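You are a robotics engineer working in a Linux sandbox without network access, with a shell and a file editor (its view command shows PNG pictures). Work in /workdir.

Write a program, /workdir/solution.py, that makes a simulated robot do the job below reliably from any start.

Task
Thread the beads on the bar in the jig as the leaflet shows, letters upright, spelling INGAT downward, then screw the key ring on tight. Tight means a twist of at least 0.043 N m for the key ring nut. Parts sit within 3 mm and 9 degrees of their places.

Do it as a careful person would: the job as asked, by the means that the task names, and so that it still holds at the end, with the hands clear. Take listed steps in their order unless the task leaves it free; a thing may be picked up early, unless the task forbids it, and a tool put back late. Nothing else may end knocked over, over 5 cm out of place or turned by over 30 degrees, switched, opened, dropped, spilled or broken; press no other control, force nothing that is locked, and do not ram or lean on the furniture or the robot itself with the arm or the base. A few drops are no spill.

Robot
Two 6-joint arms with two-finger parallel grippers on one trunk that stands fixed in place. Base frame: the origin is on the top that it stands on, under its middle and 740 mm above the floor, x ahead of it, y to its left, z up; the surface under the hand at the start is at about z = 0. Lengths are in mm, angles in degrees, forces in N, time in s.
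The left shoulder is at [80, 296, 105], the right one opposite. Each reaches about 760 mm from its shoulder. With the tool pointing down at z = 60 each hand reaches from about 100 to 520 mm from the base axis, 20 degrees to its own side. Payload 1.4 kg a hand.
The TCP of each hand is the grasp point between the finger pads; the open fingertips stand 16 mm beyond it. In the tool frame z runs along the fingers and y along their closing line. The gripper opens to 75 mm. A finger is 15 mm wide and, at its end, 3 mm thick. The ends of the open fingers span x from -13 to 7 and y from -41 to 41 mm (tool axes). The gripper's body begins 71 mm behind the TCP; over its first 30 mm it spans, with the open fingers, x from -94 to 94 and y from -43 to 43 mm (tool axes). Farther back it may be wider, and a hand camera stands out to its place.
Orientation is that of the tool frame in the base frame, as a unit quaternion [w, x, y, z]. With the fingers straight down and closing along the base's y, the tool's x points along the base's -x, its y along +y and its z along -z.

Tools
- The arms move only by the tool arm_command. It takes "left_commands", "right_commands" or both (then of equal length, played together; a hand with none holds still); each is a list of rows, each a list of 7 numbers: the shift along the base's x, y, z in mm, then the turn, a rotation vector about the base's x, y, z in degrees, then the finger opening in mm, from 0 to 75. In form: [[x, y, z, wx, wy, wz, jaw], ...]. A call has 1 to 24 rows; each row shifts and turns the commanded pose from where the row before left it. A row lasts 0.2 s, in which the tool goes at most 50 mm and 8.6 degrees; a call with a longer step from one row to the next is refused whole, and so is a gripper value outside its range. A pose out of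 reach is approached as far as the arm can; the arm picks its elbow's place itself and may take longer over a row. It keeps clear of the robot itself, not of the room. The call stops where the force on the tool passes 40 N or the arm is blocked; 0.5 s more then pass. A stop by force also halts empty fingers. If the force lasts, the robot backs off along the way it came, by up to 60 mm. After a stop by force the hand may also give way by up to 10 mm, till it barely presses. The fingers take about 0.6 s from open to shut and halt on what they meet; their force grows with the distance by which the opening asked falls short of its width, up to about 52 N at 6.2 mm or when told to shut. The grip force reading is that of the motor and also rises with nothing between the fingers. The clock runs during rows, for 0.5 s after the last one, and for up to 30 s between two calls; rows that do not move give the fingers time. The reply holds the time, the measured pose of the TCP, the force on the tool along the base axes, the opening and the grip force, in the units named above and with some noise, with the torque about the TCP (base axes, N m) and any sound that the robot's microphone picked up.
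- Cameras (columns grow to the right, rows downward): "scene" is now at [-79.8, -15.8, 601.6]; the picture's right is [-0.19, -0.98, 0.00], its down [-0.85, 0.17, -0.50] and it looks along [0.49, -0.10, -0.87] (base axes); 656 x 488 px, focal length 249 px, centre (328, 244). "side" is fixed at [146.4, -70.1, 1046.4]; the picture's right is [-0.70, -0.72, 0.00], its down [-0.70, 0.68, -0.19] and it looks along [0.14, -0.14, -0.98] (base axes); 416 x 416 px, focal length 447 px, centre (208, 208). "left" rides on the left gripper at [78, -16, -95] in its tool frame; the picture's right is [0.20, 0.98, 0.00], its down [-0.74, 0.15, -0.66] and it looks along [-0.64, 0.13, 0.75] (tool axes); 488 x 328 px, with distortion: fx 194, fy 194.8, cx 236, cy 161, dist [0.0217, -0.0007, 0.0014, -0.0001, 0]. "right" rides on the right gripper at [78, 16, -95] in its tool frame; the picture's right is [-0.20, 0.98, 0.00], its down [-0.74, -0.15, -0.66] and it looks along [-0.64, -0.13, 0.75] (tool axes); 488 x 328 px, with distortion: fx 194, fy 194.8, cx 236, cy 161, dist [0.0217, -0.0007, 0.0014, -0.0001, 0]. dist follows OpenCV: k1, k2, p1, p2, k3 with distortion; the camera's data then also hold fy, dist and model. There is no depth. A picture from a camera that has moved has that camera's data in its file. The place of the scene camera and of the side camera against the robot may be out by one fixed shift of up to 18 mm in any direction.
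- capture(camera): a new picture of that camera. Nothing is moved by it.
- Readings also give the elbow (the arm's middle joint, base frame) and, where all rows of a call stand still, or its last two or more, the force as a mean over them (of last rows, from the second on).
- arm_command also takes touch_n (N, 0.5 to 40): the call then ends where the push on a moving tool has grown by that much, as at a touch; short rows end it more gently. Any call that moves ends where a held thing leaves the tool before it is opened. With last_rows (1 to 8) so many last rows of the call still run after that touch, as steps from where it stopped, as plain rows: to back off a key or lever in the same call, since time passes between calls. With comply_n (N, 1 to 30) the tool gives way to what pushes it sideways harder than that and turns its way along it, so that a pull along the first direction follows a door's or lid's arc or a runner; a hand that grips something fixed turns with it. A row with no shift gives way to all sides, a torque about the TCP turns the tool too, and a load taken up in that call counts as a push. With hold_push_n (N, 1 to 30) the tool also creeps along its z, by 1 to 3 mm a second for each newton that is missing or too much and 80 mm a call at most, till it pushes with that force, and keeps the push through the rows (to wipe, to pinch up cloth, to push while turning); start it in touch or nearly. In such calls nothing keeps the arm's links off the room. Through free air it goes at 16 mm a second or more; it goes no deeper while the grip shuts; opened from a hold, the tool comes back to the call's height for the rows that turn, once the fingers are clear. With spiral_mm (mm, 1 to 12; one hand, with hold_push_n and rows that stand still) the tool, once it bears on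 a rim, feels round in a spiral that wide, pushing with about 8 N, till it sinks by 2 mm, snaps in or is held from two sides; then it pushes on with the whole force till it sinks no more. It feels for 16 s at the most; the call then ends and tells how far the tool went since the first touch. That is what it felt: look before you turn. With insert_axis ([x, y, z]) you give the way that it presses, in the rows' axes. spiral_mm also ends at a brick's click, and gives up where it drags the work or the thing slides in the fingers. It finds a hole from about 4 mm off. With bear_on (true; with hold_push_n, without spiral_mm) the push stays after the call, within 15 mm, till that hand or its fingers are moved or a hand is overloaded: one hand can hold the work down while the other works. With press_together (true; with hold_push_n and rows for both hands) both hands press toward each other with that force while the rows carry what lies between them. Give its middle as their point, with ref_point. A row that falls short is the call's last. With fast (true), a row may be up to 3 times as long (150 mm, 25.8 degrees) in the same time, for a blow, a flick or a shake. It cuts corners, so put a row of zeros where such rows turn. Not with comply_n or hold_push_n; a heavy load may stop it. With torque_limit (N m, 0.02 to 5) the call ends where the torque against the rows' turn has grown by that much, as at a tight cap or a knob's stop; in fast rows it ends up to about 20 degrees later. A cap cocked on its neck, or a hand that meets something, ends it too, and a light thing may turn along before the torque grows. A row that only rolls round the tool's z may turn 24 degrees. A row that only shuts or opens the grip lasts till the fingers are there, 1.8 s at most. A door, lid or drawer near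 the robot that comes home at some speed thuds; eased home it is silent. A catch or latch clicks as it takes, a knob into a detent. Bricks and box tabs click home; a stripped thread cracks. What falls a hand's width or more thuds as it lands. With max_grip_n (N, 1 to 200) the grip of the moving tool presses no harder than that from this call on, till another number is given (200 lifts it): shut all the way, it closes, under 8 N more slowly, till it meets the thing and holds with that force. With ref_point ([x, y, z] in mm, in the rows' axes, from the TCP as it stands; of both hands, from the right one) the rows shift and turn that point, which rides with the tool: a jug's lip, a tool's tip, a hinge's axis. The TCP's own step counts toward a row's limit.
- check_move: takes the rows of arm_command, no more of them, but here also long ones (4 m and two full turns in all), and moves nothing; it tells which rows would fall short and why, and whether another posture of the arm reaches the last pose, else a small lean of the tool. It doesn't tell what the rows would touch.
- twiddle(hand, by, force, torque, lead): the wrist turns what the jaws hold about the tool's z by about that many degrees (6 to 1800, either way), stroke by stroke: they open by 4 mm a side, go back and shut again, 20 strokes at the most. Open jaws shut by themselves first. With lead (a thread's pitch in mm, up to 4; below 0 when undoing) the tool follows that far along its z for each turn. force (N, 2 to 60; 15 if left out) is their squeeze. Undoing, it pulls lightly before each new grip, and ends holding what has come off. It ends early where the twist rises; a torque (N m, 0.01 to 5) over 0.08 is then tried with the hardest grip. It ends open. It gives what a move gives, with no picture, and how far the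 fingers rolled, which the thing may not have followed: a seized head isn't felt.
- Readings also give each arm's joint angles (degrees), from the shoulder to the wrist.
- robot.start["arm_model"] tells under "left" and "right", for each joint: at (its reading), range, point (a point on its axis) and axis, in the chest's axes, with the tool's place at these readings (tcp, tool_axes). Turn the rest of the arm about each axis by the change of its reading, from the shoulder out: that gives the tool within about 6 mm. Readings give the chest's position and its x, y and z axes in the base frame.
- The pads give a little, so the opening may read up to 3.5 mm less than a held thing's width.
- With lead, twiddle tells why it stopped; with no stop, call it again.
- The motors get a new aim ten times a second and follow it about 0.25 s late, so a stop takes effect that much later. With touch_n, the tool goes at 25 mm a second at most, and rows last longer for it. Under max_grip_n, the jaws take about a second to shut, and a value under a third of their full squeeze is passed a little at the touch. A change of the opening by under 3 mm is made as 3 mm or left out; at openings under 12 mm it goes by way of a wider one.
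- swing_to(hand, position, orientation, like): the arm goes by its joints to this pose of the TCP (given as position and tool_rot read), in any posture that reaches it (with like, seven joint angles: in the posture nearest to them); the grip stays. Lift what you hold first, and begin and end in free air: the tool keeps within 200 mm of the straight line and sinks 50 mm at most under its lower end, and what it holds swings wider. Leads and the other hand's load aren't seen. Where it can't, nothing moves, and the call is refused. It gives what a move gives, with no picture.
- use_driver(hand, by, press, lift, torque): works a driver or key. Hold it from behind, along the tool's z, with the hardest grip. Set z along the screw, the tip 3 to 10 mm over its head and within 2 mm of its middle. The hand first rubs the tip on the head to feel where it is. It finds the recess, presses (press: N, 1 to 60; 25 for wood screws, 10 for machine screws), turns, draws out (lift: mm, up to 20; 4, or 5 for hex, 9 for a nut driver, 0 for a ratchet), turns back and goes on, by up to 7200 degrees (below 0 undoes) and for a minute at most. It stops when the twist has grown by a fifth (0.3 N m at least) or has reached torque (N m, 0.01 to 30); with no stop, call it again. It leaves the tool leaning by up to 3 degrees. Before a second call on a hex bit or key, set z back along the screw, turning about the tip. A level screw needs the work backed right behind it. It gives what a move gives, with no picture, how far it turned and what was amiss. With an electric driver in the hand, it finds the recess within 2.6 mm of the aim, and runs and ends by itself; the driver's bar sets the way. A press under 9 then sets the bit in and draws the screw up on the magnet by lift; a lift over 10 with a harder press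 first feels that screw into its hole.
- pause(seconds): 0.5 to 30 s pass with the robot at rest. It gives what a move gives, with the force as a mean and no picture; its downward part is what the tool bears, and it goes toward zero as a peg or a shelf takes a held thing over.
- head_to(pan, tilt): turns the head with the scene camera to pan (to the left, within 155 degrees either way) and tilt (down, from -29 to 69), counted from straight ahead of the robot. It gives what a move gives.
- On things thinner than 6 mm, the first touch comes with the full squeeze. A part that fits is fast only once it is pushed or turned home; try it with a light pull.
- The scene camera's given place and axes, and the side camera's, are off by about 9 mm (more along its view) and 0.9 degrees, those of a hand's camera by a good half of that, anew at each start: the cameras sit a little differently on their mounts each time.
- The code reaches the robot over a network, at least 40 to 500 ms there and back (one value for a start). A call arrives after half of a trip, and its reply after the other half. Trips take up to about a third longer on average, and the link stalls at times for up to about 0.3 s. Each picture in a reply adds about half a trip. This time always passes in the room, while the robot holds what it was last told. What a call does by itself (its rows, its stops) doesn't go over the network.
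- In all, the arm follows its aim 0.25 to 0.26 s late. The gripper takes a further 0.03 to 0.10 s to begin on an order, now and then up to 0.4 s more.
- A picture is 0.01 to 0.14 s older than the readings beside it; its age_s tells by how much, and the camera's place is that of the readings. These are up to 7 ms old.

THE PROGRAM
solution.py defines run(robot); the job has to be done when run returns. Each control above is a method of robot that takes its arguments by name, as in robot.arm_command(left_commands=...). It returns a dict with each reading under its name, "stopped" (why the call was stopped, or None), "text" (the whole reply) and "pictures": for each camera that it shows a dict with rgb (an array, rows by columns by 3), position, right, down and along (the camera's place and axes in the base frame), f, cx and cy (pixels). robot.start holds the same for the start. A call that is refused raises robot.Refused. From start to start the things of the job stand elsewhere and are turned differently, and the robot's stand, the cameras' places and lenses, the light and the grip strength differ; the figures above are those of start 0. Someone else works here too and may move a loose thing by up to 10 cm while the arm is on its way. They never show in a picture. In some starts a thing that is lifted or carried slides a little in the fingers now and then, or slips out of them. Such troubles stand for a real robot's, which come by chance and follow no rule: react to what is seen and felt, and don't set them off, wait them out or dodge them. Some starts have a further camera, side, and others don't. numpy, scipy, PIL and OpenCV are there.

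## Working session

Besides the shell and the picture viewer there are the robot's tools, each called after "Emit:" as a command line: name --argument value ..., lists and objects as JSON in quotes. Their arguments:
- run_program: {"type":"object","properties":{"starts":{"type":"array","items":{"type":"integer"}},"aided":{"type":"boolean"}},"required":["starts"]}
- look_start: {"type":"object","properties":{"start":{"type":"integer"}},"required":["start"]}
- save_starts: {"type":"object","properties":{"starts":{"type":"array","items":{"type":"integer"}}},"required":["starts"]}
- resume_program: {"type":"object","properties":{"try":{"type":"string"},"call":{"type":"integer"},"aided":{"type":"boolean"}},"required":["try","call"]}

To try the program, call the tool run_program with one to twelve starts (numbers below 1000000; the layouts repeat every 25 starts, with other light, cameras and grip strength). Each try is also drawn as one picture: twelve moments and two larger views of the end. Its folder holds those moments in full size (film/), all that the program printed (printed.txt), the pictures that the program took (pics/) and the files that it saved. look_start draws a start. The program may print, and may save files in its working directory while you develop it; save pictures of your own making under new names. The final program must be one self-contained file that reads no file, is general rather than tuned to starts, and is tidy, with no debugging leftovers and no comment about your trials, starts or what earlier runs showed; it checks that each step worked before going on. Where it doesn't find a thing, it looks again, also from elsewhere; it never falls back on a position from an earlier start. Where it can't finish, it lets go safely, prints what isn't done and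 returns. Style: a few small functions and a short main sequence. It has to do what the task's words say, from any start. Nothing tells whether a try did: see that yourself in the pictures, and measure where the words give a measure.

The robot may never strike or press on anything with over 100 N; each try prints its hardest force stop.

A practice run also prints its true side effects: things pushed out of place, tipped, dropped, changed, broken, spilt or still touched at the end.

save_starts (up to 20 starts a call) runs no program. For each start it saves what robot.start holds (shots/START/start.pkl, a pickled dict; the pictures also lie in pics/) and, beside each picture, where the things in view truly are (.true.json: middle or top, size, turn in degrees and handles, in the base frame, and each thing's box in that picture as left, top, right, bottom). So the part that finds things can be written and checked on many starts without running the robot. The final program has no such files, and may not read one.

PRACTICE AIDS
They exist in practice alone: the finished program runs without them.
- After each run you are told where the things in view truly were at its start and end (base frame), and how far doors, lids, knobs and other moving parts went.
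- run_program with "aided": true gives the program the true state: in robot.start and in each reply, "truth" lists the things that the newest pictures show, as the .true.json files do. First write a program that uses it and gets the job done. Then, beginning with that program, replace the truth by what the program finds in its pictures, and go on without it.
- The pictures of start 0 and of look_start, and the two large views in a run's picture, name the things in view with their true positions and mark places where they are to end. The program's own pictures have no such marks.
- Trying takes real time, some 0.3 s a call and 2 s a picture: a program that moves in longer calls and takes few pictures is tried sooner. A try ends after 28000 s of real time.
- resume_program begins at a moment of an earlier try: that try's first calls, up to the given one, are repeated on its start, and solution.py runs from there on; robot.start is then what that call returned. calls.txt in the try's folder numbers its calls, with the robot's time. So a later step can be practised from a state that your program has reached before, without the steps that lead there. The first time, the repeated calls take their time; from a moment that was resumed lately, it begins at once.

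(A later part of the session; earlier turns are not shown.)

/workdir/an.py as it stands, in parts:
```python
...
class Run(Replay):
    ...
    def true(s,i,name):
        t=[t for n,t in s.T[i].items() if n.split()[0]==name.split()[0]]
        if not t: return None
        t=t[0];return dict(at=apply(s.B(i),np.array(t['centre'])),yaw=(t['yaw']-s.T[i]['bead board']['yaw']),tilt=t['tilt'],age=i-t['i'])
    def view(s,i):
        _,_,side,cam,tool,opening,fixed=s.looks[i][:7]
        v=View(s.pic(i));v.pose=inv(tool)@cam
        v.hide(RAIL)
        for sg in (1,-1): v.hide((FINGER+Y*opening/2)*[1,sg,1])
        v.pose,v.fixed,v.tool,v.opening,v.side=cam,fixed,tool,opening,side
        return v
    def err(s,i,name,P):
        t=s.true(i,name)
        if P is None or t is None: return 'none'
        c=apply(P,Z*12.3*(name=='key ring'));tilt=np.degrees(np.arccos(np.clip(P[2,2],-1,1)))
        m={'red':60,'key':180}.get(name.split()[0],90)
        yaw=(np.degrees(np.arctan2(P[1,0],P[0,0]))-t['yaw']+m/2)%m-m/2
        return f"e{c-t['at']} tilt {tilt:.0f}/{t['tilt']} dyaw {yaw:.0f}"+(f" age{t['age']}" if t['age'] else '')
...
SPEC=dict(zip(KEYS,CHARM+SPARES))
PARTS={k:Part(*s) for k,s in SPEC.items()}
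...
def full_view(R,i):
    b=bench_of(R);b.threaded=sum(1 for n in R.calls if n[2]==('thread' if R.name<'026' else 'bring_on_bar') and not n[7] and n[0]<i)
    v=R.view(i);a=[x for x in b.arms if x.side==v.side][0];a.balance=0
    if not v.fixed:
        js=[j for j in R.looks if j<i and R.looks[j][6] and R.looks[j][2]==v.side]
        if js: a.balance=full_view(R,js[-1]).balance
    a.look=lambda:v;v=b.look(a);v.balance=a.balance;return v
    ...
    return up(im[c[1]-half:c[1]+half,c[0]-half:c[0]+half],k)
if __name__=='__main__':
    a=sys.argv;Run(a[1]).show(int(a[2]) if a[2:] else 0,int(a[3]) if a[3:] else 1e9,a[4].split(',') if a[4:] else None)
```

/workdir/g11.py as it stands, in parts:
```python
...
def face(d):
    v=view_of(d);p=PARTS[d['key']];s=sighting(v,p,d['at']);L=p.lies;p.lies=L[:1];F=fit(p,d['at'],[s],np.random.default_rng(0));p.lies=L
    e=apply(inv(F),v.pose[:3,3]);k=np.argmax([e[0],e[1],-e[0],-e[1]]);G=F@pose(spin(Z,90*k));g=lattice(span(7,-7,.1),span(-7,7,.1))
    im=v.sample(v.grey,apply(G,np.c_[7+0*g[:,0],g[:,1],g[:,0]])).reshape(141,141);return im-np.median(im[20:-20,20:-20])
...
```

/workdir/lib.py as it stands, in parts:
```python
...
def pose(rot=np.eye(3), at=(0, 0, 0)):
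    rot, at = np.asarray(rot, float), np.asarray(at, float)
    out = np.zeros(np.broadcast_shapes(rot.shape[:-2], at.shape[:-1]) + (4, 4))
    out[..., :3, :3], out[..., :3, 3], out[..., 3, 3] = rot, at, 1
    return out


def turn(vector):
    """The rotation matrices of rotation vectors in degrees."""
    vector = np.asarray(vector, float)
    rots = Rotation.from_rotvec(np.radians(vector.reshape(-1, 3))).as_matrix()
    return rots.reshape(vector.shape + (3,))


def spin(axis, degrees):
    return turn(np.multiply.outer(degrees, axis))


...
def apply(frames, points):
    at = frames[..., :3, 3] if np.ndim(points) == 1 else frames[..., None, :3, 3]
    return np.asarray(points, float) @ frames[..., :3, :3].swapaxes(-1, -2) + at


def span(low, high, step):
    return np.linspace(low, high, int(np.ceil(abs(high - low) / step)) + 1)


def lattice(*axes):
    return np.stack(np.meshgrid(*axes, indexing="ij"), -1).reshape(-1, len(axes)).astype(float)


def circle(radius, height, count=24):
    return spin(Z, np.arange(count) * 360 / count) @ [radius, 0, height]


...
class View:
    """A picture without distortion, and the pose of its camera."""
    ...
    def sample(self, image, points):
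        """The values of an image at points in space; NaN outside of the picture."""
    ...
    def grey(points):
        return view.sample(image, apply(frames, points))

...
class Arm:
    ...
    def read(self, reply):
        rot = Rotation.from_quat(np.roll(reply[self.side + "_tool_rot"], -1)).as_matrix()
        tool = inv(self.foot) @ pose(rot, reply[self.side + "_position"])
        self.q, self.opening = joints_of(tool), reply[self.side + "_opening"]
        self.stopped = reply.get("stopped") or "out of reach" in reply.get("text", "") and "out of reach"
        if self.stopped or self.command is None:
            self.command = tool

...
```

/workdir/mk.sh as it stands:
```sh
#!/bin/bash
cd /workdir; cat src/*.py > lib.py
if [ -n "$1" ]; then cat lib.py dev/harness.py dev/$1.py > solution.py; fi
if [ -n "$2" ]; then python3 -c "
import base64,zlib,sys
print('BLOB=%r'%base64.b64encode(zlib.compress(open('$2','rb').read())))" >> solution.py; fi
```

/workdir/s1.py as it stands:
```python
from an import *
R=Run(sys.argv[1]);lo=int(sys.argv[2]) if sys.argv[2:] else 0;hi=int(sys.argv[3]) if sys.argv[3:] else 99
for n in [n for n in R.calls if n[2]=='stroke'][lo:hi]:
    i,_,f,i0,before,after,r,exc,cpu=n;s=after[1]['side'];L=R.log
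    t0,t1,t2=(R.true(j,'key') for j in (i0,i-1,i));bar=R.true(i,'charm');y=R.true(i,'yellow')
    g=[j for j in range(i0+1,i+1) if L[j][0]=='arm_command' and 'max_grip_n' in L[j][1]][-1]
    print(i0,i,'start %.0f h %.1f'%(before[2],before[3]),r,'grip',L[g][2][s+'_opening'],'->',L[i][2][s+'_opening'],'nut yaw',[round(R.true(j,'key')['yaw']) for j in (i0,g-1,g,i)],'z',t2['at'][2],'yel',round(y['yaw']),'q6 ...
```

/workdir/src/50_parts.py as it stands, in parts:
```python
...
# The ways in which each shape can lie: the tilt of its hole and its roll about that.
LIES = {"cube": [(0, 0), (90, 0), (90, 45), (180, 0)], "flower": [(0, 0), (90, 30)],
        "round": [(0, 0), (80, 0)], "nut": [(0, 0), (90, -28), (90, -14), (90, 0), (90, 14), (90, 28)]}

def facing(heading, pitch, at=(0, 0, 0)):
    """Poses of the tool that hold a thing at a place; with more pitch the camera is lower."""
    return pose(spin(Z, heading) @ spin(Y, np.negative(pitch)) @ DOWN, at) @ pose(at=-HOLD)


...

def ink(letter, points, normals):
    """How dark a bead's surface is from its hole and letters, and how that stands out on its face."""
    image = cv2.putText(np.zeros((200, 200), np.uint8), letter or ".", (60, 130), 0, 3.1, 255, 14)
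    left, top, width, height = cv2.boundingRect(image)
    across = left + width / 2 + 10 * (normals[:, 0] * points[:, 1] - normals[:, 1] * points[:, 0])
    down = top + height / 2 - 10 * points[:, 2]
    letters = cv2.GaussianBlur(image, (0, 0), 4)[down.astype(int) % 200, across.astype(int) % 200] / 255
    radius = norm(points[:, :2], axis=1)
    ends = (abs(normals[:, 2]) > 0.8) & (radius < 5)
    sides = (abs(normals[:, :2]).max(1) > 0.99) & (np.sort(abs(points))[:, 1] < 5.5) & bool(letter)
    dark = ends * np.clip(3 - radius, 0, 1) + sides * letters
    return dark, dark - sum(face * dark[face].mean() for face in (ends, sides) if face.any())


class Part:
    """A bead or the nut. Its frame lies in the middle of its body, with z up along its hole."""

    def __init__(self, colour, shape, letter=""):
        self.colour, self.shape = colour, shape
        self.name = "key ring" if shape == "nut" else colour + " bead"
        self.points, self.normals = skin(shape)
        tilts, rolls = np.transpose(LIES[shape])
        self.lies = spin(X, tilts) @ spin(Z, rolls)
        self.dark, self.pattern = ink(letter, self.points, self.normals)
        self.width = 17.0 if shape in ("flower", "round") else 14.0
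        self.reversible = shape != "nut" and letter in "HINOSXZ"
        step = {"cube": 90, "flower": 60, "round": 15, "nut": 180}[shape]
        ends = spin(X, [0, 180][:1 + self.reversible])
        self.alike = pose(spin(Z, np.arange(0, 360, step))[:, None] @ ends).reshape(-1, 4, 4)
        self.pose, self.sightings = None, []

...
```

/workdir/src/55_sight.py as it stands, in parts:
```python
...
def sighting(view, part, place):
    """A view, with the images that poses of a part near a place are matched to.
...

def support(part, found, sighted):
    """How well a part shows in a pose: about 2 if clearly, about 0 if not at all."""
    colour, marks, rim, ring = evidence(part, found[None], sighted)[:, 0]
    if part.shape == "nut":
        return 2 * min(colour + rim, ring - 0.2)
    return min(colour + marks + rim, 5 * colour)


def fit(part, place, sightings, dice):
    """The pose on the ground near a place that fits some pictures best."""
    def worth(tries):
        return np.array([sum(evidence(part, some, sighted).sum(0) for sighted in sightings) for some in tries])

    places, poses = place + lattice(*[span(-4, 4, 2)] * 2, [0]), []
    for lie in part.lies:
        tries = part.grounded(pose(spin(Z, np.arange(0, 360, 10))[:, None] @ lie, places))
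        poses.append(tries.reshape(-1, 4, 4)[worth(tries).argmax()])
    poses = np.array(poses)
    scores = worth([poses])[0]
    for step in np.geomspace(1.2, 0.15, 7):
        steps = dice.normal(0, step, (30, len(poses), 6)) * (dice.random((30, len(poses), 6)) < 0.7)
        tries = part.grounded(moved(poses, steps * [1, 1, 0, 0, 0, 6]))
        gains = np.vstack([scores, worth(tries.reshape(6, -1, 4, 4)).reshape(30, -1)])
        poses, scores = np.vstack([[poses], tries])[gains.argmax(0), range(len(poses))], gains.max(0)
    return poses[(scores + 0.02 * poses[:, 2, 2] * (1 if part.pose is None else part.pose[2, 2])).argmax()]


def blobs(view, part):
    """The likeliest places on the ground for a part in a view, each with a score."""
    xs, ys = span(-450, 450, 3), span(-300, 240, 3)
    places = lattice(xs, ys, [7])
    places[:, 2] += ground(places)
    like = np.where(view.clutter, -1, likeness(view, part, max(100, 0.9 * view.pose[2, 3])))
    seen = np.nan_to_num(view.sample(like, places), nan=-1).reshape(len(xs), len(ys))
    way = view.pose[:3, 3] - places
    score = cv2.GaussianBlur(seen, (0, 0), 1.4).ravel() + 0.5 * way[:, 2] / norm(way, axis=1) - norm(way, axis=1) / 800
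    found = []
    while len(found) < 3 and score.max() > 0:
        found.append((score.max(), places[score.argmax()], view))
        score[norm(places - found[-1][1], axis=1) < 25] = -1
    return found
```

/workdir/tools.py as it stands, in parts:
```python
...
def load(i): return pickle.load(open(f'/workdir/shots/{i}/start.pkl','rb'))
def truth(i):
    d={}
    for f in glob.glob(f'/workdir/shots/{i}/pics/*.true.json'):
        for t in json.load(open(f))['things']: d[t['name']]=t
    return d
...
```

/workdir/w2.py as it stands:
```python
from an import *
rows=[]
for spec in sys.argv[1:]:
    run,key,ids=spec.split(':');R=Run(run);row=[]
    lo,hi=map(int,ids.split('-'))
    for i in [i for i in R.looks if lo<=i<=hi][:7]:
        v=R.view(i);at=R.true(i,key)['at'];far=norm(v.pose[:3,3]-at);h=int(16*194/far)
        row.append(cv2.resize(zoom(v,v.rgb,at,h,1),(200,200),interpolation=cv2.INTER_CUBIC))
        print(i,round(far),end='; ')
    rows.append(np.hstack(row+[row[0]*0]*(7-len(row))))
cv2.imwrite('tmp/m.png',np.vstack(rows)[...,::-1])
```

View /workdir/tmp/m.png

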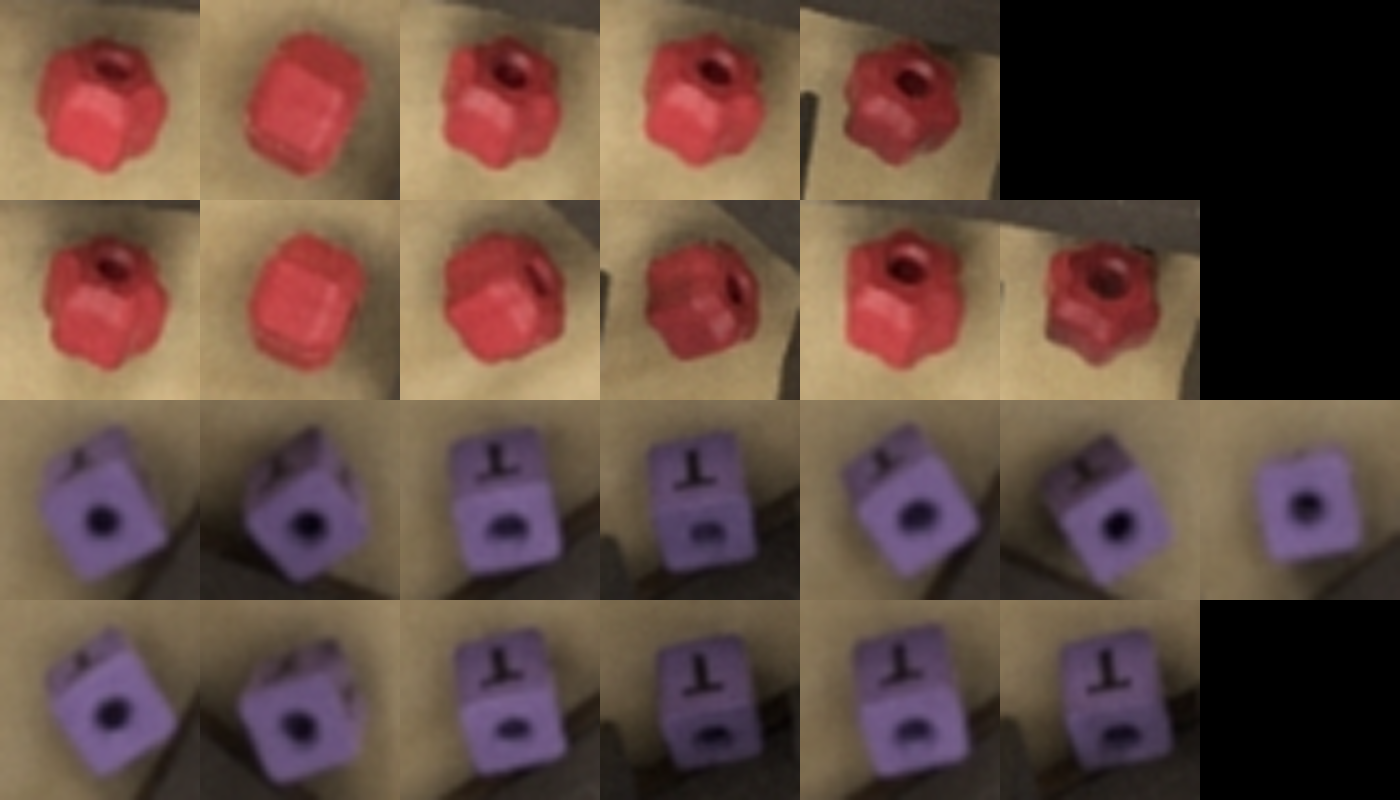

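```bash
cd /workdir && export OMP_NUM_THREADS=1 OPENBLAS_NUM_THREADS=1 && cat > l1.py <<'E'
from an import *
import glob
D=[]
for d in sorted(glob.glob('runs/02[4-9]*')+glob.glob('runs/03[236]*')):
    try: R=Run(d[5:])
    except Exception: continue
    for c in R.calls:
        if c[2]=='examine' and c[6] and c[5][1]['name'].split()[0] in('purple','blue','green','yellow','pink','red') and c[0] in R.looks:
            k=c[5][1]['name'].split()[0];t=R.true(c[0],k);P=c[5][1]['pose']
            if t is None or norm(P[:3,3]-t['at'])>4: continue
            v=R.view(c[0]);v.rgb=v.rgb.astype(np.uint8);v.grey=None
            D.append(dict(run=d[5:],i=c[0],k=k,P=P,t=t,v=v.__dict__))
print(len(D))
import collections
for k in('purple','blue','green','red'): print(k,collections.Counter((round(x['t']['tilt']/90),round(np.degrees(np.arccos(np.clip(x['P'][2,2],-1,1)))/90)) for x in D if x['k']==k))
print([(x['run'],x['i'],x['k']) for x in D if x['k'] in('purple','blue','green') and round(x['t']['tilt']/90)!=round(np.degrees(np.arccos(np.clip(x['P'][2,2],-1,1)))/90)])
pickle.dump([{a:b for a,b in x.items() if a!='v'} for x in D],open('tmp/letters.pkl','wb'))
E
python3 l1.py; df -h . | tail -1
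```

```text
500
purple Counter({(0, 0): 73, (0, 2): 10, (1, 1): 8})
blue Counter({(0, 0): 56, (1, 1): 16, (1, 0): 5})
green Counter({(0, 0): 132, (1, 1): 12, (0, 2): 1})
red Counter({(0, 0): 56, (1, 1): 16, (1, 0): 7, (2, 0): 4})
[('027_start101', 175, 'green'), ('029_start105', 83, 'blue'), ('029_start105', 106, 'blue'), ('029_start105', 108, 'blue'), ('029_start105', 110, 'blue'), ('029_start105', 112, 'blue'), ('036_start114', 52, 'purple'), ('036_start114', 54, 'purple'), ('036_start114', 56, 'purple'), ('036_start114', 72, 'purple'), ('036_start114', 75, 'purple'), ('036_start114', 77, 'purple'), ('036_start114', 79, 'purple'), ('036_start114', 95, 'purple'), ('036_start114', 98, 'purple'), ('036_start114', 101, 'purple')]
/dev/vda        252G  3.3G   78G   4% /
```

```bash
cd /workdir && export OMP_NUM_THREADS=1 OPENBLAS_NUM_THREADS=1 && cat > l2.py <<'E'
from an import *
print([(i,n.split()[0],x['tilt']) for i in sorted(map(int,os.listdir('shots'))) if i<25 or i==36 for n,x in truth(i).items() if 'bead' in n and 'board' not in n and 'leaf' not in n and x['tilt']>3])
D=pickle.load(open('tmp/letters.pkl','rb'));runs={};F=[]
g=span(-9,9,0.25);face=np.stack(np.broadcast_arrays(7.,g[None,:],-g[:,None]),-1)
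for x in D:
    if x['k']=='red': continue
    R=runs.get(x['run']) or runs.setdefault(x['run'],Run(x['run']));v=R.view(x['i']);P=x['P']
    tt,ft=round(x['t']['tilt']/90),round(np.degrees(np.arccos(np.clip(P[2,2],-1,1)))/90)
    if abs(tt-ft)==1: continue
    if tt!=ft: P=P@pose(spin(X,180))
    for a in range(0,360,90):
        Q=P@pose(spin(Z,a));eye=apply(inv(Q),v.pose[:3,3]);far=norm(eye);s=eye[0]/far
        if s>0.25: F.append(dict(k=x['k'],run=x['run'],i=x['i'],tilt=tt,slant=s,far=far,im=v.sample(v.grey,apply(Q,face)),hid=v.sample(v.hidden.astype(np.float32),apply(Q,face)).mean()))
pickle.dump(F,open('tmp/faces.pkl','wb'));rows=[]
for k in('purple','blue','green','yellow','pink'):
    f=[x for x in F if x['k']==k and x['slant']>0.6 and x['tilt']==0];print(k,len(f))
    ims=[np.nanmean([x['im']-np.nanmedian(x['im'][16:57,16:57]) for x in f],0)]+[x['im']-np.nanmedian(x['im'][16:57,16:57]) for x in f[::max(1,len(f)//6)][:6]]
    p=PARTS[k];image=cv2.putText(np.zeros((200,200),np.uint8),SPEC[k][2],(60,130),0,3.1,255,14);l,t,w,h=cv2.boundingRect(image)
    ims.insert(1,-cv2.getRectSubPix(image,(181,181),(l+w/2,t+h/2))/400.)
    rows.append(np.hstack([cv2.resize(np.float32(i),(146,146)) for i in ims]))
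cv2.imwrite('tmp/m.png',np.clip(200+220*np.nan_to_num(np.vstack(rows)),0,255).astype(np.uint8))
E
python3 l2.py
```

```text
[(0, 'white', 100), (1, 'white', 80), (2, 'purple', 90), (5, 'blue', 90), (6, 'green', 34), (8, 'blue', 90), (8, 'white', 180), (12, 'red', 90), (14, 'green', 90), (16, 'white', 180), (20, 'pink', 90), (23, 'purple', 90), (23, 'yellow', 90)]
purple 38
blue 25
green 51
yellow 24
pink 26
```

View /workdir/tmp/m.png

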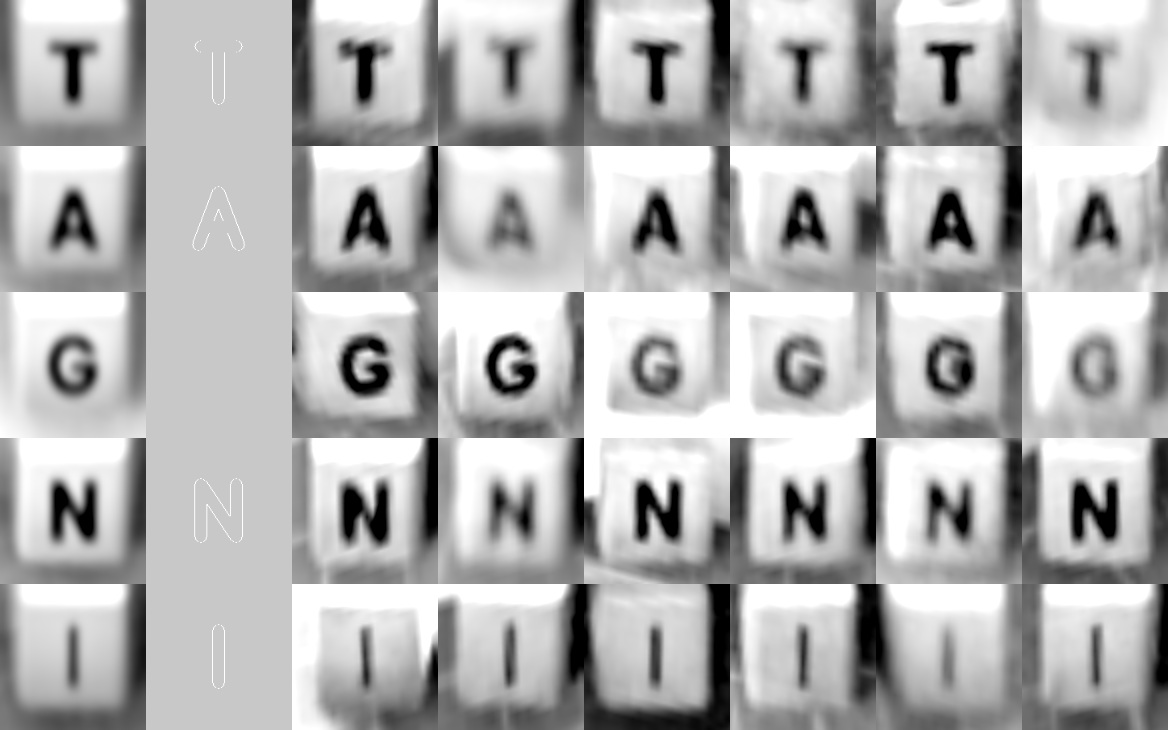

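```bash
cd /workdir && export OMP_NUM_THREADS=1 OPENBLAS_NUM_THREADS=1 && cat > l3.py <<'E'
from an import *
import glob
src=open('src/55_sight.py').read();f=src[src.index('def fit('):src.index('def blobs(')]
exec(f[:f.rindex('    return poses[')].replace('def fit(','def cands(')+'    return poses,scores\n')
D=[];dice=np.random.default_rng(0);half=int(sys.argv[1])
for d in sorted(glob.glob('runs/02[4-9]*')+glob.glob('runs/03[236]*'))[half::2]:
    try: R=Run(d[5:])
    except Exception: continue
    seen={}
    for c in R.calls:
        if c[2]=='examine' and c[6] and c[5][1]['name']!='key ring' and c[0] in R.looks:
            k=c[5][1]['name'].split()[0];t=R.true(c[0],k);P=c[5][1]['pose']
            if t is None or norm(P[:3,3]-t['at'])>4: continue
            key=(k,round(t['tilt']/30),*np.round(t['at']/10));seen[key]=seen.get(key,0)+1
            if seen[key]>(14 if t['tilt']>20 or t['at'][2]<11 else 4): continue
            v=full_view(R,c[0]);s=sighting(v,PARTS[k],P[:3,3]);poses,scores=cands(PARTS[k],P[:3,3],[s],dice)
            D.append(dict(run=d[5:],i=c[0],k=k,key=key,t=t,poses=poses,scores=scores,grey=v.grey.astype(np.float16),hidden=v.hidden,pose=v.pose,lens=v.lens))
pickle.dump(D,open(f'tmp/cands{half}.pkl','wb'));print(len(D))
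E
(python3 l3.py 0 & python3 l3.py 1; wait)
```

```text
213
318
```

```bash
cd /workdir && export OMP_NUM_THREADS=1 OPENBLAS_NUM_THREADS=1 && cat > l4.py <<'E'
from an import *
D=pickle.load(open('tmp/cands0.pkl','rb'))+pickle.load(open('tmp/cands1.pkl','rb'))
FACES=pose(np.vstack([spin(Y,[90,-90]),spin(Z,[0,90,180,270])]))
def glyph(letter,blur,half,th=14,sc=3.1,hole=23):
    image=np.zeros((200,200),np.uint8)
    cv2.putText(image,letter,(60,130),0,sc,255,th) if letter else cv2.circle(image,(100,100),hole,255,-1)
    l,t,w,h=cv2.boundingRect(image)
    return np.float32(cv2.getRectSubPix(cv2.GaussianBlur(image,(0,0),blur),(20*half+1,)*2,(l+w/2,t+h/2))[::5,::5])
def faces(x,P,reach):
    v=View.__new__(View);v.pose,v.lens=x['pose'],x['lens'];im=np.where(x['hidden'],np.nan,x['grey']).astype(np.float32)
    g=span(-reach,reach,0.5);face=np.stack(np.broadcast_arrays(7.,g[None,:],-g[:,None]),-1);out=[]
    for j,Q in enumerate(P@FACES[:6 if SPEC[x['k']][2] else 2]):
        eye=apply(inv(Q),v.pose[:3,3]);s=eye[0]/norm(eye)
        if s>0.1: out.append((j>1,s,v.sample(im,apply(Q,face))))
    return out
def cls(P,k):
    t=np.degrees(np.arccos(np.clip(P[2,2],-1,1)));c=int(t>45)+int(t>135);return c%2 if PARTS[k].reversible else c
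for x in D:
    t=x['t']['tilt'];c=int(t>45)+int(t>135);x['c']=c%2 if PARTS[x['k']].reversible else c
    if SPEC[x['k']][2] in ('T','A','G'): x['poses']=np.vstack([x['poses'],x['poses']@pose(spin(X,180))]);x['scores']=np.tile(x['scores'],2)
    x['cl']=np.array([cls(P,x['k']) for P in x['poses']])
def run(blur=6,half=4,reach=5.5,**k):
    G={l:glyph(l,blur,half,**k) for l in ['',*'TAGNI']}
    for x in D:
        x['f']=[[(s,cv2.matchTemplate(-np.nan_to_num(p),G[SPEC[x['k']][2] if side else ''],cv2.TM_CCOEFF_NORMED).max()) for side,s,p in faces(x,P,reach) if not np.isnan(p).any()] for P in x['poses']]
def rate(w,base,pw,show=False):
    bad={};marg=[]
    for x in D:
        sc=x['scores']+w*np.array([sum(s**pw*(n-base) for s,n in f) for f in x['f']])
        m=sc[x['cl']==x['c']].max()-sc[x['cl']!=x['c']].max();x['m']=m
        if m<=0: bad[x['k']]=bad.get(x['k'],0)+1
        if show and m<=0: print(x['run'],x['i'],x['k'],x['t']['tilt'],x['cl'],x['scores'].round(2).tolist(),[np.round(f,2).tolist() for f in x['f']][:4])
    return bad
if __name__=='__main__':
  for kw in [dict(),dict(half=5,reach=6),dict(blur=4),dict(blur=8),dict(reach=5)]:
    run(**kw);print(kw)
    for w,base,pw in [(1,.6,1),(3,.6,1),(3,.6,2),(3,.75,1),(3,.45,1),(10,.6,2)]: print('  ',w,base,pw,rate(w,base,pw))
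E
python3 l4.py
```

```text
{}
   1 0.6 1 {'purple': 14, 'green': 7, 'blue': 2, 'red': 3}
   3 0.6 1 {'purple': 14, 'green': 6, 'blue': 2, 'red': 3}
   3 0.6 2 {'green': 7, 'purple': 9, 'blue': 1, 'red': 3}
   3 0.75 1 {'purple': 14, 'green': 7, 'blue': 2, 'red': 3}
   3 0.45 1 {'purple': 14, 'green': 6, 'blue': 2, 'red': 3}
   10 0.6 2 {'green': 6, 'purple': 10, 'blue': 1, 'red': 3}
{'half': 5, 'reach': 6}
   1 0.6 1 {'purple': 20, 'green': 8, 'blue': 2, 'red': 3}
   3 0.6 1 {'purple': 20, 'green': 8, 'blue': 1, 'red': 3}
   3 0.6 2 {'green': 8, 'purple': 14, 'blue': 1, 'red': 3}
   3 0.75 1 {'purple': 20, 'green': 8, 'blue': 1, 'red': 3}
   3 0.45 1 {'purple': 20, 'green': 7, 'blue': 1, 'red': 3}
   10 0.6 2 {'green': 8, 'purple': 13, 'blue': 1, 'red': 2}
{'blur': 4}
   1 0.6 1 {'purple': 13, 'green': 5, 'blue': 2, 'red': 3}
   3 0.6 1 {'purple': 13, 'green': 5, 'blue': 2, 'red': 3}
   3 0.6 2 {'green': 6, 'purple': 9, 'blue': 1, 'red': 3}
   3 0.75 1 {'purple': 13, 'green': 5, 'blue': 2, 'red': 3}
   3 0.45 1 {'purple': 13, 'green': 5, 'blue': 2, 'red': 3}
   10 0.6 2 {'green': 6, 'purple': 9, 'blue': 1, 'red': 3}
{'blur': 8}
   1 0.6 1 {'purple': 18, 'green': 7, 'blue': 2, 'red': 3}
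   3 0.6 1 {'purple': 18, 'green': 8, 'blue': 2, 'red': 3}
   3 0.6 2 {'green': 7, 'purple': 10, 'blue': 1, 'red': 3}
   3 0.75 1 {'purple': 18, 'green': 8, 'blue': 2, 'red': 3}
   3 0.45 1 {'purple': 18, 'green': 7, 'blue': 2, 'red': 3}
   10 0.6 2 {'green': 8, 'purple': 11, 'blue': 1, 'red': 3}
{'reach': 5}
   1 0.6 1 {'purple': 15, 'green': 6, 'blue': 2, 'red': 3}
   3 0.6 1 {'purple': 15, 'green': 6, 'blue': 1, 'red': 3}
   3 0.6 2 {'green': 9, 'purple': 10, 'blue': 1, 'red': 3}
   3 0.75 1 {'purple': 15, 'green': 6, 'blue': 2, 'red': 3}
   3 0.45 1 {'purple': 15, 'green': 6, 'blue': 1, 'red': 3}
   10 0.6 2 {'green': 9, 'purple': 11, 'blue': 1, 'red': 2}
```

```bash
cd /workdir && export OMP_NUM_THREADS=1 OPENBLAS_NUM_THREADS=1 && cat > l5.py <<'E'
from l4 import *
for kw in [dict(blur=6,half=4,reach=5.5),dict(blur=4,half=4,reach=5),dict(blur=4,half=4.5,reach=5.5),dict(blur=3,half=4,reach=5,th=12,sc=3.0),dict(blur=4,half=4,reach=5,th=14,sc=2.85)]:
  reach=kw.pop('reach');kw['half']=kw['half'];print(kw,reach)
  def gl(l):
    image=np.zeros((200,200),np.uint8);cv2.putText(image,l,(60,130),0,kw.get('sc',3.1),255,kw.get('th',14));a,t,w,h=cv2.boundingRect(image)
    return np.float32(cv2.getRectSubPix(cv2.GaussianBlur(image,(0,0),kw['blur']),(int(20*kw['half'])+1,)*2,(a+w/2,t+h/2))[::5,::5])
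  for k in('purple','blue','green'):
    G=gl(SPEC[k][2]);M=[]
    for x in D:
        if x['k']!=k or x['t']['tilt']>10: continue
        P=x['poses'][[0,3]][x['scores'][[0,3]].argmax()]
        if P[2,2]<0: P=P@pose(spin(X,180))
        for side,s,p in faces(x,P,reach):
            if side and not np.isnan(p).any(): M.append([s]+[cv2.matchTemplate(-p,g,cv2.TM_CCOEFF_NORMED).max() for g in(G,G[::-1,::-1].copy())])
    M=np.array(M);o=''
    for lo,hi in[(.2,.4),(.4,.55),(.55,.7),(.7,1)]:
        m=M[(M[:,0]>=lo)&(M[:,0]<hi)];o+=f' | {lo} n{len(m)} ncc {np.median(m[:,1]):.2f} d '+str(np.percentile(m[:,1]-m[:,2],[0,10,50]).round(2).tolist())
    print(k[:3],o)
E
python3 l5.py
```

```text
{'blur': 6, 'half': 4} 5.5
pur  | 0.2 n34 ncc 0.81 d [-0.48, -0.06, 0.04] | 0.4 n23 ncc 0.88 d [-0.06, 0.05, 0.11] | 0.55 n26 ncc 0.92 d [0.07, 0.13, 0.16] | 0.7 n19 ncc 0.93 d [0.1, 0.12, 0.18]
blu  | 0.2 n16 ncc 0.84 d [0.0, 0.29, 0.34] | 0.4 n17 ncc 0.94 d [0.3, 0.4, 0.47] | 0.55 n19 ncc 0.93 d [0.29, 0.43, 0.5] | 0.7 n13 ncc 0.93 d [0.45, 0.48, 0.51]
gre  | 0.2 n46 ncc 0.70 d [-0.07, -0.03, 0.03] | 0.4 n28 ncc 0.80 d [-0.05, 0.01, 0.08] | 0.55 n29 ncc 0.88 d [0.02, 0.06, 0.13] | 0.7 n15 ncc 0.90 d [0.09, 0.1, 0.12]
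{'blur': 4, 'half': 4} 5
pur  | 0.2 n34 ncc 0.76 d [-0.47, -0.07, 0.05] | 0.4 n23 ncc 0.85 d [-0.05, 0.03, 0.12] | 0.55 n26 ncc 0.91 d [0.08, 0.14, 0.17] | 0.7 n19 ncc 0.92 d [0.11, 0.13, 0.2]
blu  | 0.2 n16 ncc 0.80 d [0.01, 0.3, 0.35] | 0.4 n17 ncc 0.92 d [0.31, 0.42, 0.5] | 0.55 n19 ncc 0.92 d [0.28, 0.45, 0.54] | 0.7 n13 ncc 0.92 d [0.47, 0.5, 0.55]
gre  | 0.2 n46 ncc 0.66 d [-0.05, -0.03, 0.04] | 0.4 n28 ncc 0.75 d [-0.04, 0.02, 0.08] | 0.55 n29 ncc 0.86 d [0.03, 0.06, 0.13] | 0.7 n15 ncc 0.89 d [0.1, 0.12, 0.14]
{'blur': 4, 'half': 4.5} 5.5
pur  | 0.2 n34 ncc 0.74 d [-0.41, -0.07, 0.02] | 0.4 n23 ncc 0.84 d [-0.06, 0.03, 0.1] | 0.55 n26 ncc 0.91 d [0.07, 0.12, 0.16] | 0.7 n19 ncc 0.92 d [0.09, 0.11, 0.18]
blu  | 0.2 n16 ncc 0.77 d [0.02, 0.25, 0.3] | 0.4 n17 ncc 0.92 d [0.26, 0.36, 0.43] | 0.55 n19 ncc 0.92 d [0.23, 0.39, 0.47] | 0.7 n13 ncc 0.93 d [0.41, 0.43, 0.49]
gre  | 0.2 n46 ncc 0.70 d [-0.04, -0.02, 0.03] | 0.4 n28 ncc 0.79 d [-0.03, 0.01, 0.06] | 0.55 n29 ncc 0.87 d [0.02, 0.05, 0.11] | 0.7 n15 ncc 0.90 d [0.08, 0.09, 0.12]
{'blur': 3, 'half': 4, 'th': 12, 'sc': 3.0} 5
pur  | 0.2 n34 ncc 0.73 d [-0.41, -0.06, 0.05] | 0.4 n23 ncc 0.82 d [-0.03, 0.04, 0.11] | 0.55 n26 ncc 0.89 d [0.07, 0.13, 0.17] | 0.7 n19 ncc 0.90 d [0.11, 0.12, 0.2]
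blu  | 0.2 n16 ncc 0.76 d [-0.0, 0.28, 0.33] | 0.4 n17 ncc 0.89 d [0.28, 0.39, 0.48] | 0.55 n19 ncc 0.90 d [0.24, 0.43, 0.52] | 0.7 n13 ncc 0.91 d [0.45, 0.47, 0.54]
gre  | 0.2 n46 ncc 0.64 d [-0.05, -0.03, 0.03] | 0.4 n28 ncc 0.74 d [-0.04, 0.01, 0.08] | 0.55 n29 ncc 0.85 d [0.02, 0.06, 0.12] | 0.7 n15 ncc 0.90 d [0.09, 0.11, 0.14]
{'blur': 4, 'half': 4, 'th': 14, 'sc': 2.85} 5
pur  | 0.2 n34 ncc 0.78 d [-0.41, -0.06, 0.05] | 0.4 n23 ncc 0.87 d [-0.03, 0.04, 0.11] | 0.55 n26 ncc 0.92 d [0.06, 0.13, 0.16] | 0.7 n19 ncc 0.93 d [0.1, 0.12, 0.19]
blu  | 0.2 n16 ncc 0.81 d [-0.01, 0.27, 0.32] | 0.4 n17 ncc 0.92 d [0.27, 0.37, 0.47] | 0.55 n19 ncc 0.92 d [0.24, 0.42, 0.5] | 0.7 n13 ncc 0.92 d [0.44, 0.46, 0.53]
gre  | 0.2 n46 ncc 0.73 d [-0.06, -0.04, 0.03] | 0.4 n28 ncc 0.81 d [-0.05, 0.01, 0.07] | 0.55 n29 ncc 0.88 d [0.02, 0.05, 0.11] | 0.7 n15 ncc 0.91 d [0.07, 0.09, 0.12]
```

```bash
cd /workdir && export OMP_NUM_THREADS=1 OPENBLAS_NUM_THREADS=1 && cat > l6.py <<'E'
from l4 import *
run(blur=4,half=4,reach=5)
def rate2(w,base,lo,show=False):
    bad={}
    for x in D:
        sc=x['scores']+w*np.array([sum(max(s-lo,0)*(n-base) for s,n in f) for f in x['f']])+0.02*x['poses'][:,2,2]
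        m=sc[x['cl']==x['c']].max()-sc[x['cl']!=x['c']].max()
        if m<=0: bad[x['k']]=bad.get(x['k'],0)+1
        if show and m<=0: print(x['run'],x['i'],x['k'],x['t']['tilt'],x['cl'],x['scores'].round(2).tolist(),[np.round(f,2).tolist() for f in x['f']][:4])
    return bad
for a in [(3,.6,.4),(6,.6,.4),(6,.75,.4),(6,.45,.4),(6,.6,.3),(12,.6,.4),(0,0,0)]: print(a,rate2(*a))
rate2(6,.6,.4,True)
for k in ('red','white','purple'):
  for right in (1,0):
    M=np.array([f for x in D if x['k']==k for c,fs in list(zip(x['cl'],x['f']))[:2] if (c==x['c'])==right for f in fs[:1]])
    print(k,right,[(lo,np.percentile(M[(M[:,0]>lo)&(M[:,0]<lo+.2),1],[10,50,90]).round(2).tolist()) for lo in(.4,.6,.8) if ((M[:,0]>lo)&(M[:,0]<lo+.2)).any()])
E
python3 l6.py
```

```text
(3, 0.6, 0.4) {'blue': 1, 'red': 3}
(6, 0.6, 0.4) {'blue': 1, 'red': 3}
(6, 0.75, 0.4) {'blue': 1, 'red': 3}
(6, 0.45, 0.4) {'blue': 1, 'red': 3}
(6, 0.6, 0.3) {'purple': 1, 'blue': 1, 'red': 2}
(12, 0.6, 0.4) {'green': 2, 'purple': 1, 'blue': 1, 'red': 3}
(0, 0, 0) {'blue': 1, 'red': 5}
029_start105 154 blue 90 [0 1 1 2 2 1 1 0] [1.46, 1.46, 0.62, 1.51, 1.46, 1.46, 0.62, 1.51] [[[0.15, 0.33], [0.99, 0.3]], [[0.99, 0.25], [0.15, 0.4]], [[0.8, 0.16], [0.6, 0.09]], [[0.15, 0.33], [0.98, 0.4], [0.13, 0.3]]]
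036_start112 33 red 90 [0 1] [1.37, 1.42] [[[0.53, 0.25]], [[0.55, 0.01]]]
036_start112 45 red 90 [0 1] [1.54, 1.39] [[[0.5, 0.35]], [[0.31, 0.21]]]
036_start112 53 red 90 [0 1] [1.47, 1.38] [[[0.39, 0.45]], [[0.38, 0.27]]]
red 1 [(0.4, [0.02, 0.39, 0.84]), (0.6, [0.86, 0.91, 0.95]), (0.8, [0.94, 0.96, 0.97])]
red 0 [(0.4, [-0.17, 0.14, 0.29]), (0.6, [0.06, 0.14, 0.24]), (0.8, [-0.17, -0.1, 0.06])]
white 1 [(0.4, [0.49, 0.75, 0.9]), (0.6, [0.86, 0.92, 0.96]), (0.8, [0.93, 0.96, 0.97])]
white 0 [(0.4, [-0.22, -0.14, -0.05]), (0.6, [0.02, 0.06, 0.09]), (0.8, [-0.23, -0.18, 0.05])]
purple 1 [(0.4, [0.82, 0.87, 0.92]), (0.6, [0.89, 0.93, 0.96]), (0.8, [0.95, 0.96, 0.97])]
purple 0 [(0.4, [0.64, 0.68, 0.73]), (0.6, [0.58, 0.65, 0.69]), (0.8, [0.53, 0.56, 0.59])]
```

```bash
cd /workdir && export OMP_NUM_THREADS=1 OPENBLAS_NUM_THREADS=1 && python3 - <<'E'
def sub(f,a,b):
    s=open(f).read();assert s.count(a)==1,(f,a);open(f,'w').write(s.replace(a,b))
def between(f,a,b,new):
    s=open(f).read();i=s.index(a);j=s.index(b,i) if b else len(s);open(f,'w').write(s[:i]+new+s[j:])
sub('src/50_parts.py','[(0, 0), (90, 0), (90, 45), (180, 0)]','[(0, 0), (90, 0), (90, 45)]')
between('src/50_parts.py','def ink(','class Part','''def glyph(letter):
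    """A face's letter, or its hole if it has none: 16 mm wide, ten pixels to the millimetre."""
    image = np.zeros((200, 200), np.float32)
    if letter:
        image += cv2.putText(np.uint8(image), letter, (60, 130), cv2.FONT_HERSHEY_SIMPLEX, 3.1, 255, 14) / 255
    else:
        cv2.circle(image, (100, 100), 24, 1, -1)
    left, top, width, height = cv2.boundingRect(np.uint8(image > 0.5))
    return cv2.getRectSubPix(cv2.GaussianBlur(image, (0, 0), 4), (161, 161), (left + width / 2, top + height / 2))


def ink(faces, points, normals):
    """How dark a bead's surface is from its hole and letters, and how that stands out on each face."""
    dark, pattern = np.zeros((2, len(points)))
    for frame, image in faces:
        _, across, up = (points @ frame[:3, :3]).T
        some = (normals @ frame[:3, 0] > 0.8) & (np.maximum(abs(across), abs(up)) < 5.5)
        dark[some] = image[np.intp(80.5 - 10 * up[some]), np.intp(80.5 + 10 * across[some])]
        pattern[some] = dark[some] - dark[some].mean()
    return dark, pattern


''')
sub('src/50_parts.py','''        self.dark, self.pattern = ink(letter, self.points, self.normals)
''','''        self.faces = [(frame, glyph("")) for frame in pose(spin(Y, [90, -90]))]
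        self.faces += [(frame, glyph(letter)) for frame in pose(spin(Z, [0, 90, 180, 270])) if letter]
        self.dark, self.pattern = ink(self.faces, self.points, self.normals)
''')
sub('src/55_sight.py','def support(','''def legibility(part, found, view):
    """How well a part's hole and letters show in a pose, on the faces that the camera sees squarely."""
    grid, total = lattice([7], *[span(-5, 5, 0.5)] * 2) * [1, 1, -1], 0
    for frame, image in part.faces:
        eye = apply(inv(found @ frame), view.pose[:3, 3])
        squarely = eye[0] / norm(eye) - 0.4
        patch = view.sample(view.grey, apply(found @ frame, grid)).reshape(21, 21).T
        if squarely > 0 and not np.isnan(patch).any():
            match = cv2.matchTemplate(-patch, image[40:121:5, 40:121:5], cv2.TM_CCOEFF_NORMED)
            total += 6 * squarely * (match.max() - 0.6)
    return total


def support(''')
sub('src/55_sight.py','''    return poses[(scores + 0.02 * poses[:, 2, 2] * (1 if part.pose is None else part.pose[2, 2])).argmax()]
''','''    if part.shape == "cube":
        poses = (poses[:, None] @ CUBE_TURNS).reshape(-1, 4, 4)
    scores = worth([poses])[0] + 0.03 * poses[:, 2, 2] * (1 if part.pose is None else part.pose[2, 2])
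    if part.shape != "nut":
        scores += [sum(legibility(part, one, view) for view, _ in sightings) for one in poses]
    return poses[scores.argmax()]
''')
sub('src/50_parts.py','''

def facing(''','''CUBE_TURNS = pose(turn(np.array([0 * X, X, -X, Y, -Y, 2 * X]) * 90))


def facing(''')
E
./mk.sh full; cat > l7.py <<'E'
from an import *
if sys.argv[2:]: exec(sys.argv[2])
D=pickle.load(open('tmp/cands0.pkl','rb'))+pickle.load(open('tmp/cands1.pkl','rb'));runs={};dice=np.random.default_rng(0);bad=[];yaw=[];sup=[]
def cls(t,k): c=int(t>45)+int(t>135);return c%2 if PARTS[k].reversible else c
for x in D:
    if x['k'] not in sys.argv[1].split(','): continue
    R=runs.get(x['run']) or runs.setdefault(x['run'],Run(x['run']));v=full_view(R,x['i']);p=PARTS[x['k']]
    s=sighting(v,p,x['t']['at']);P=fit(p,x['poses'][0][:3,3],[s],dice);sup.append(support(p,P,s))
    if cls(np.degrees(np.arccos(np.clip(P[2,2],-1,1))),x['k'])!=cls(x['t']['tilt'],x['k']): bad.append((x['run'],x['i'],x['k']))
    elif x['k']=='red' and x['t']['tilt']==90: yaw.append(round(np.degrees(np.arctan2(P[1,2],P[0,2]))%180))
print(len(sup),bad,yaw,np.percentile(sup,[0,2,10,50]).round(2))
E
(python3 l7.py red,white & python3 l7.py purple,blue,green; wait); python3 w2.py 029_start105:blue:150-160 029_start105:blue:80-112
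```

```text
153 [('036_start112', 33, 'red')] [143, 88, 6, 6, 141, 23, 172, 172, 165, 175, 171, 14, 82, 133, 110, 128, 119, 110] [-0.1  1.   1.4  2. ]
274 [('029_start105', 154, 'blue')] [] [0.3 1.7 2.4 3.1]
152 144; 154 137; 158 135; 81 194; 83 169; 85 147; 88 142; 91 151; 93 184; 95 156; 
```

View /workdir/tmp/m.png

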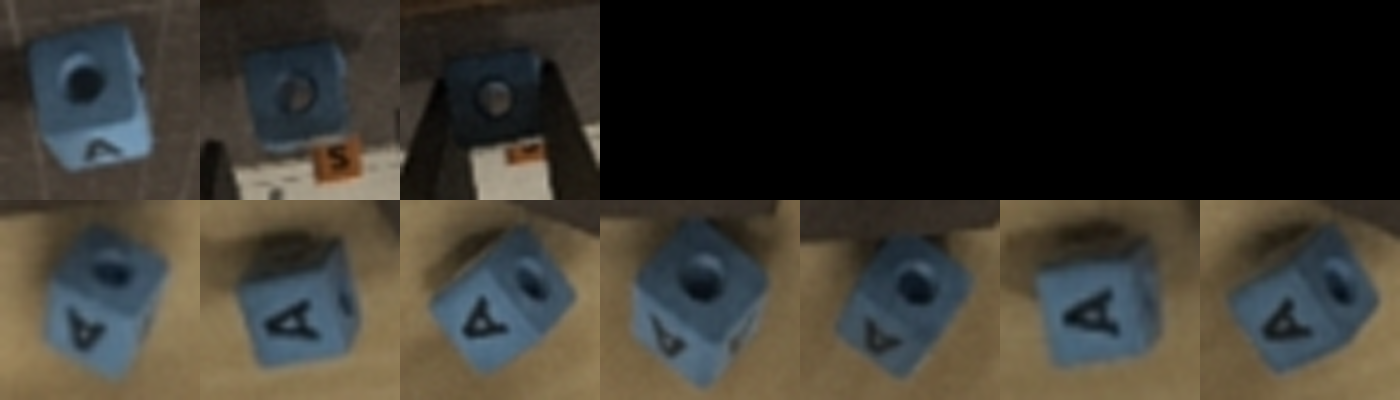

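```bash
cd /workdir && export OMP_NUM_THREADS=1 OPENBLAS_NUM_THREADS=1 && (python3 l7.py red,white "
import inspect as I
s=open('src/55_sight.py').read();exec(s[s.index('def sighting('):s.index('def along_edges')].replace('disc(3 *','disc(4.5 *'))" & python3 l7.py red,white "
s=open('src/55_sight.py').read();exec(s[s.index('def sighting('):s.index('def support')].replace('disc(3 *','disc(4.5 *').replace('20 * np.nansum','35 * np.nansum'))" ; wait); python3 l7.py purple,blue,green,pink,yellow "
s=open('src/55_sight.py').read();exec(s[s.index('def sighting('):s.index('def along_edges')].replace('disc(3 *','disc(4.5 *'))"
```

```text
153 [('036_start112', 33, 'red')] [29, 88, 7, 6, 141, 23, 172, 172, 166, 174, 176, 14, 82, 134, 110, 128, 120, 109] [-0.1  1.   1.4  2. ]
153 [('036_start112', 33, 'red')] [29, 88, 7, 6, 141, 23, 172, 172, 166, 174, 176, 14, 82, 134, 110, 128, 120, 109] [-0.1  1.   1.4  2. ]
378 [('029_start105', 154, 'blue')] [] [0.3 2.1 2.6 3.2]
```

```bash
cd /workdir && export OMP_NUM_THREADS=1 OPENBLAS_NUM_THREADS=1 && sed -i "s/'start %.0f h %.1f'%(before\[2\],before\[3\])/'%.0f..%.0f'%(before[2],before[3])/; s/\[:70\]/[:18]/" s1.py && for r in 112 103 113 114; do python3 s1.py 036_start$r 11 22; echo; done
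```

```text
532 539 95..-85 False grip 12.8 -> 12.8 nut yaw [-11, -11, -11, 168] z 154.0 yel 86 q6 -81.5 T 0.0 
539 545 95..-85 True grip 12.8 -> 14.5 nut yaw [168, 168, 168, 66] z 154.0 yel 81 q6 -27.9 T 0.23 stopped in row 24 
545 553 -17..-51 False grip 13.1 -> 15.8 nut yaw [66, 73, 71, 66] z 154.0 yel 81 q6 -45.8 T 0.35 
553 558 -48..-85 False grip 20.4 -> 21.6 nut yaw [66, 74, 70, 68] z 154.0 yel 56 q6 -79.6 T 0.14 
558 567 97..-85 True grip 21.8 -> 14.1 nut yaw [68, 71, 72, 66] z 154.0 yel 91 q6 -28.2 T 0.28 stopped in row 3 (
567 572 -17..-51 True grip 13.3 -> 13.3 nut yaw [66, 72, 70, 66] z 154.0 yel 90 q6 -23.5 T 0.22 stopped in row 5 (

537 550 95..-85 False grip 12.6 -> 12.6 nut yaw [19, 20, 20, 200] z 154.0 yel 178 q6 -81.5 T 0.0 
550 563 95..-85 True grip 12.6 -> 13.1 nut yaw [200, 201, 201, 82] z 154.0 yel 173 q6 -40.6 T 0.19 stopped in row 4 (
563 569 -31..-65 True grip 13.0 -> 15.0 nut yaw [82, 88, 88, 81] z 154.0 yel 171 q6 -49.3 T 0.33 stopped in row 9 (

467 476 95..-85 False grip 13.2 -> 13.2 nut yaw [157, 157, 157, -24] z 154.0 yel 87 q6 76.1 T 0.03 
476 483 95..-85 True grip 13.2 -> 13.5 nut yaw [-24, -23, -23, -130] z 154.0 yel 81 q6 44.1 T 0.19 stopped in row 4 (
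483 489 -39..-73 True grip 12.9 -> 14.2 nut yaw [-130, -124, -124, -131] z 154.0 yel 81 q6 48.1 T 0.34 stopped in row 7 (

524 531 95..-85 False grip 13.0 -> 13.0 nut yaw [168, 169, 169, -10] z 154.0 yel 89 q6 81.3 T 0.01 
531 539 95..-85 True grip 13.1 -> 13.1 nut yaw [-10, -10, -10, -127] z 154.0 yel 85 q6 51.2 T 0.18 stopped in row 5 (
539 545 -42..-76 True grip 13.0 -> 15.4 nut yaw [-127, -122, -122, -129] z 154.0 yel 83 q6 66.3 T 0.27 stopped in row 9 (
```

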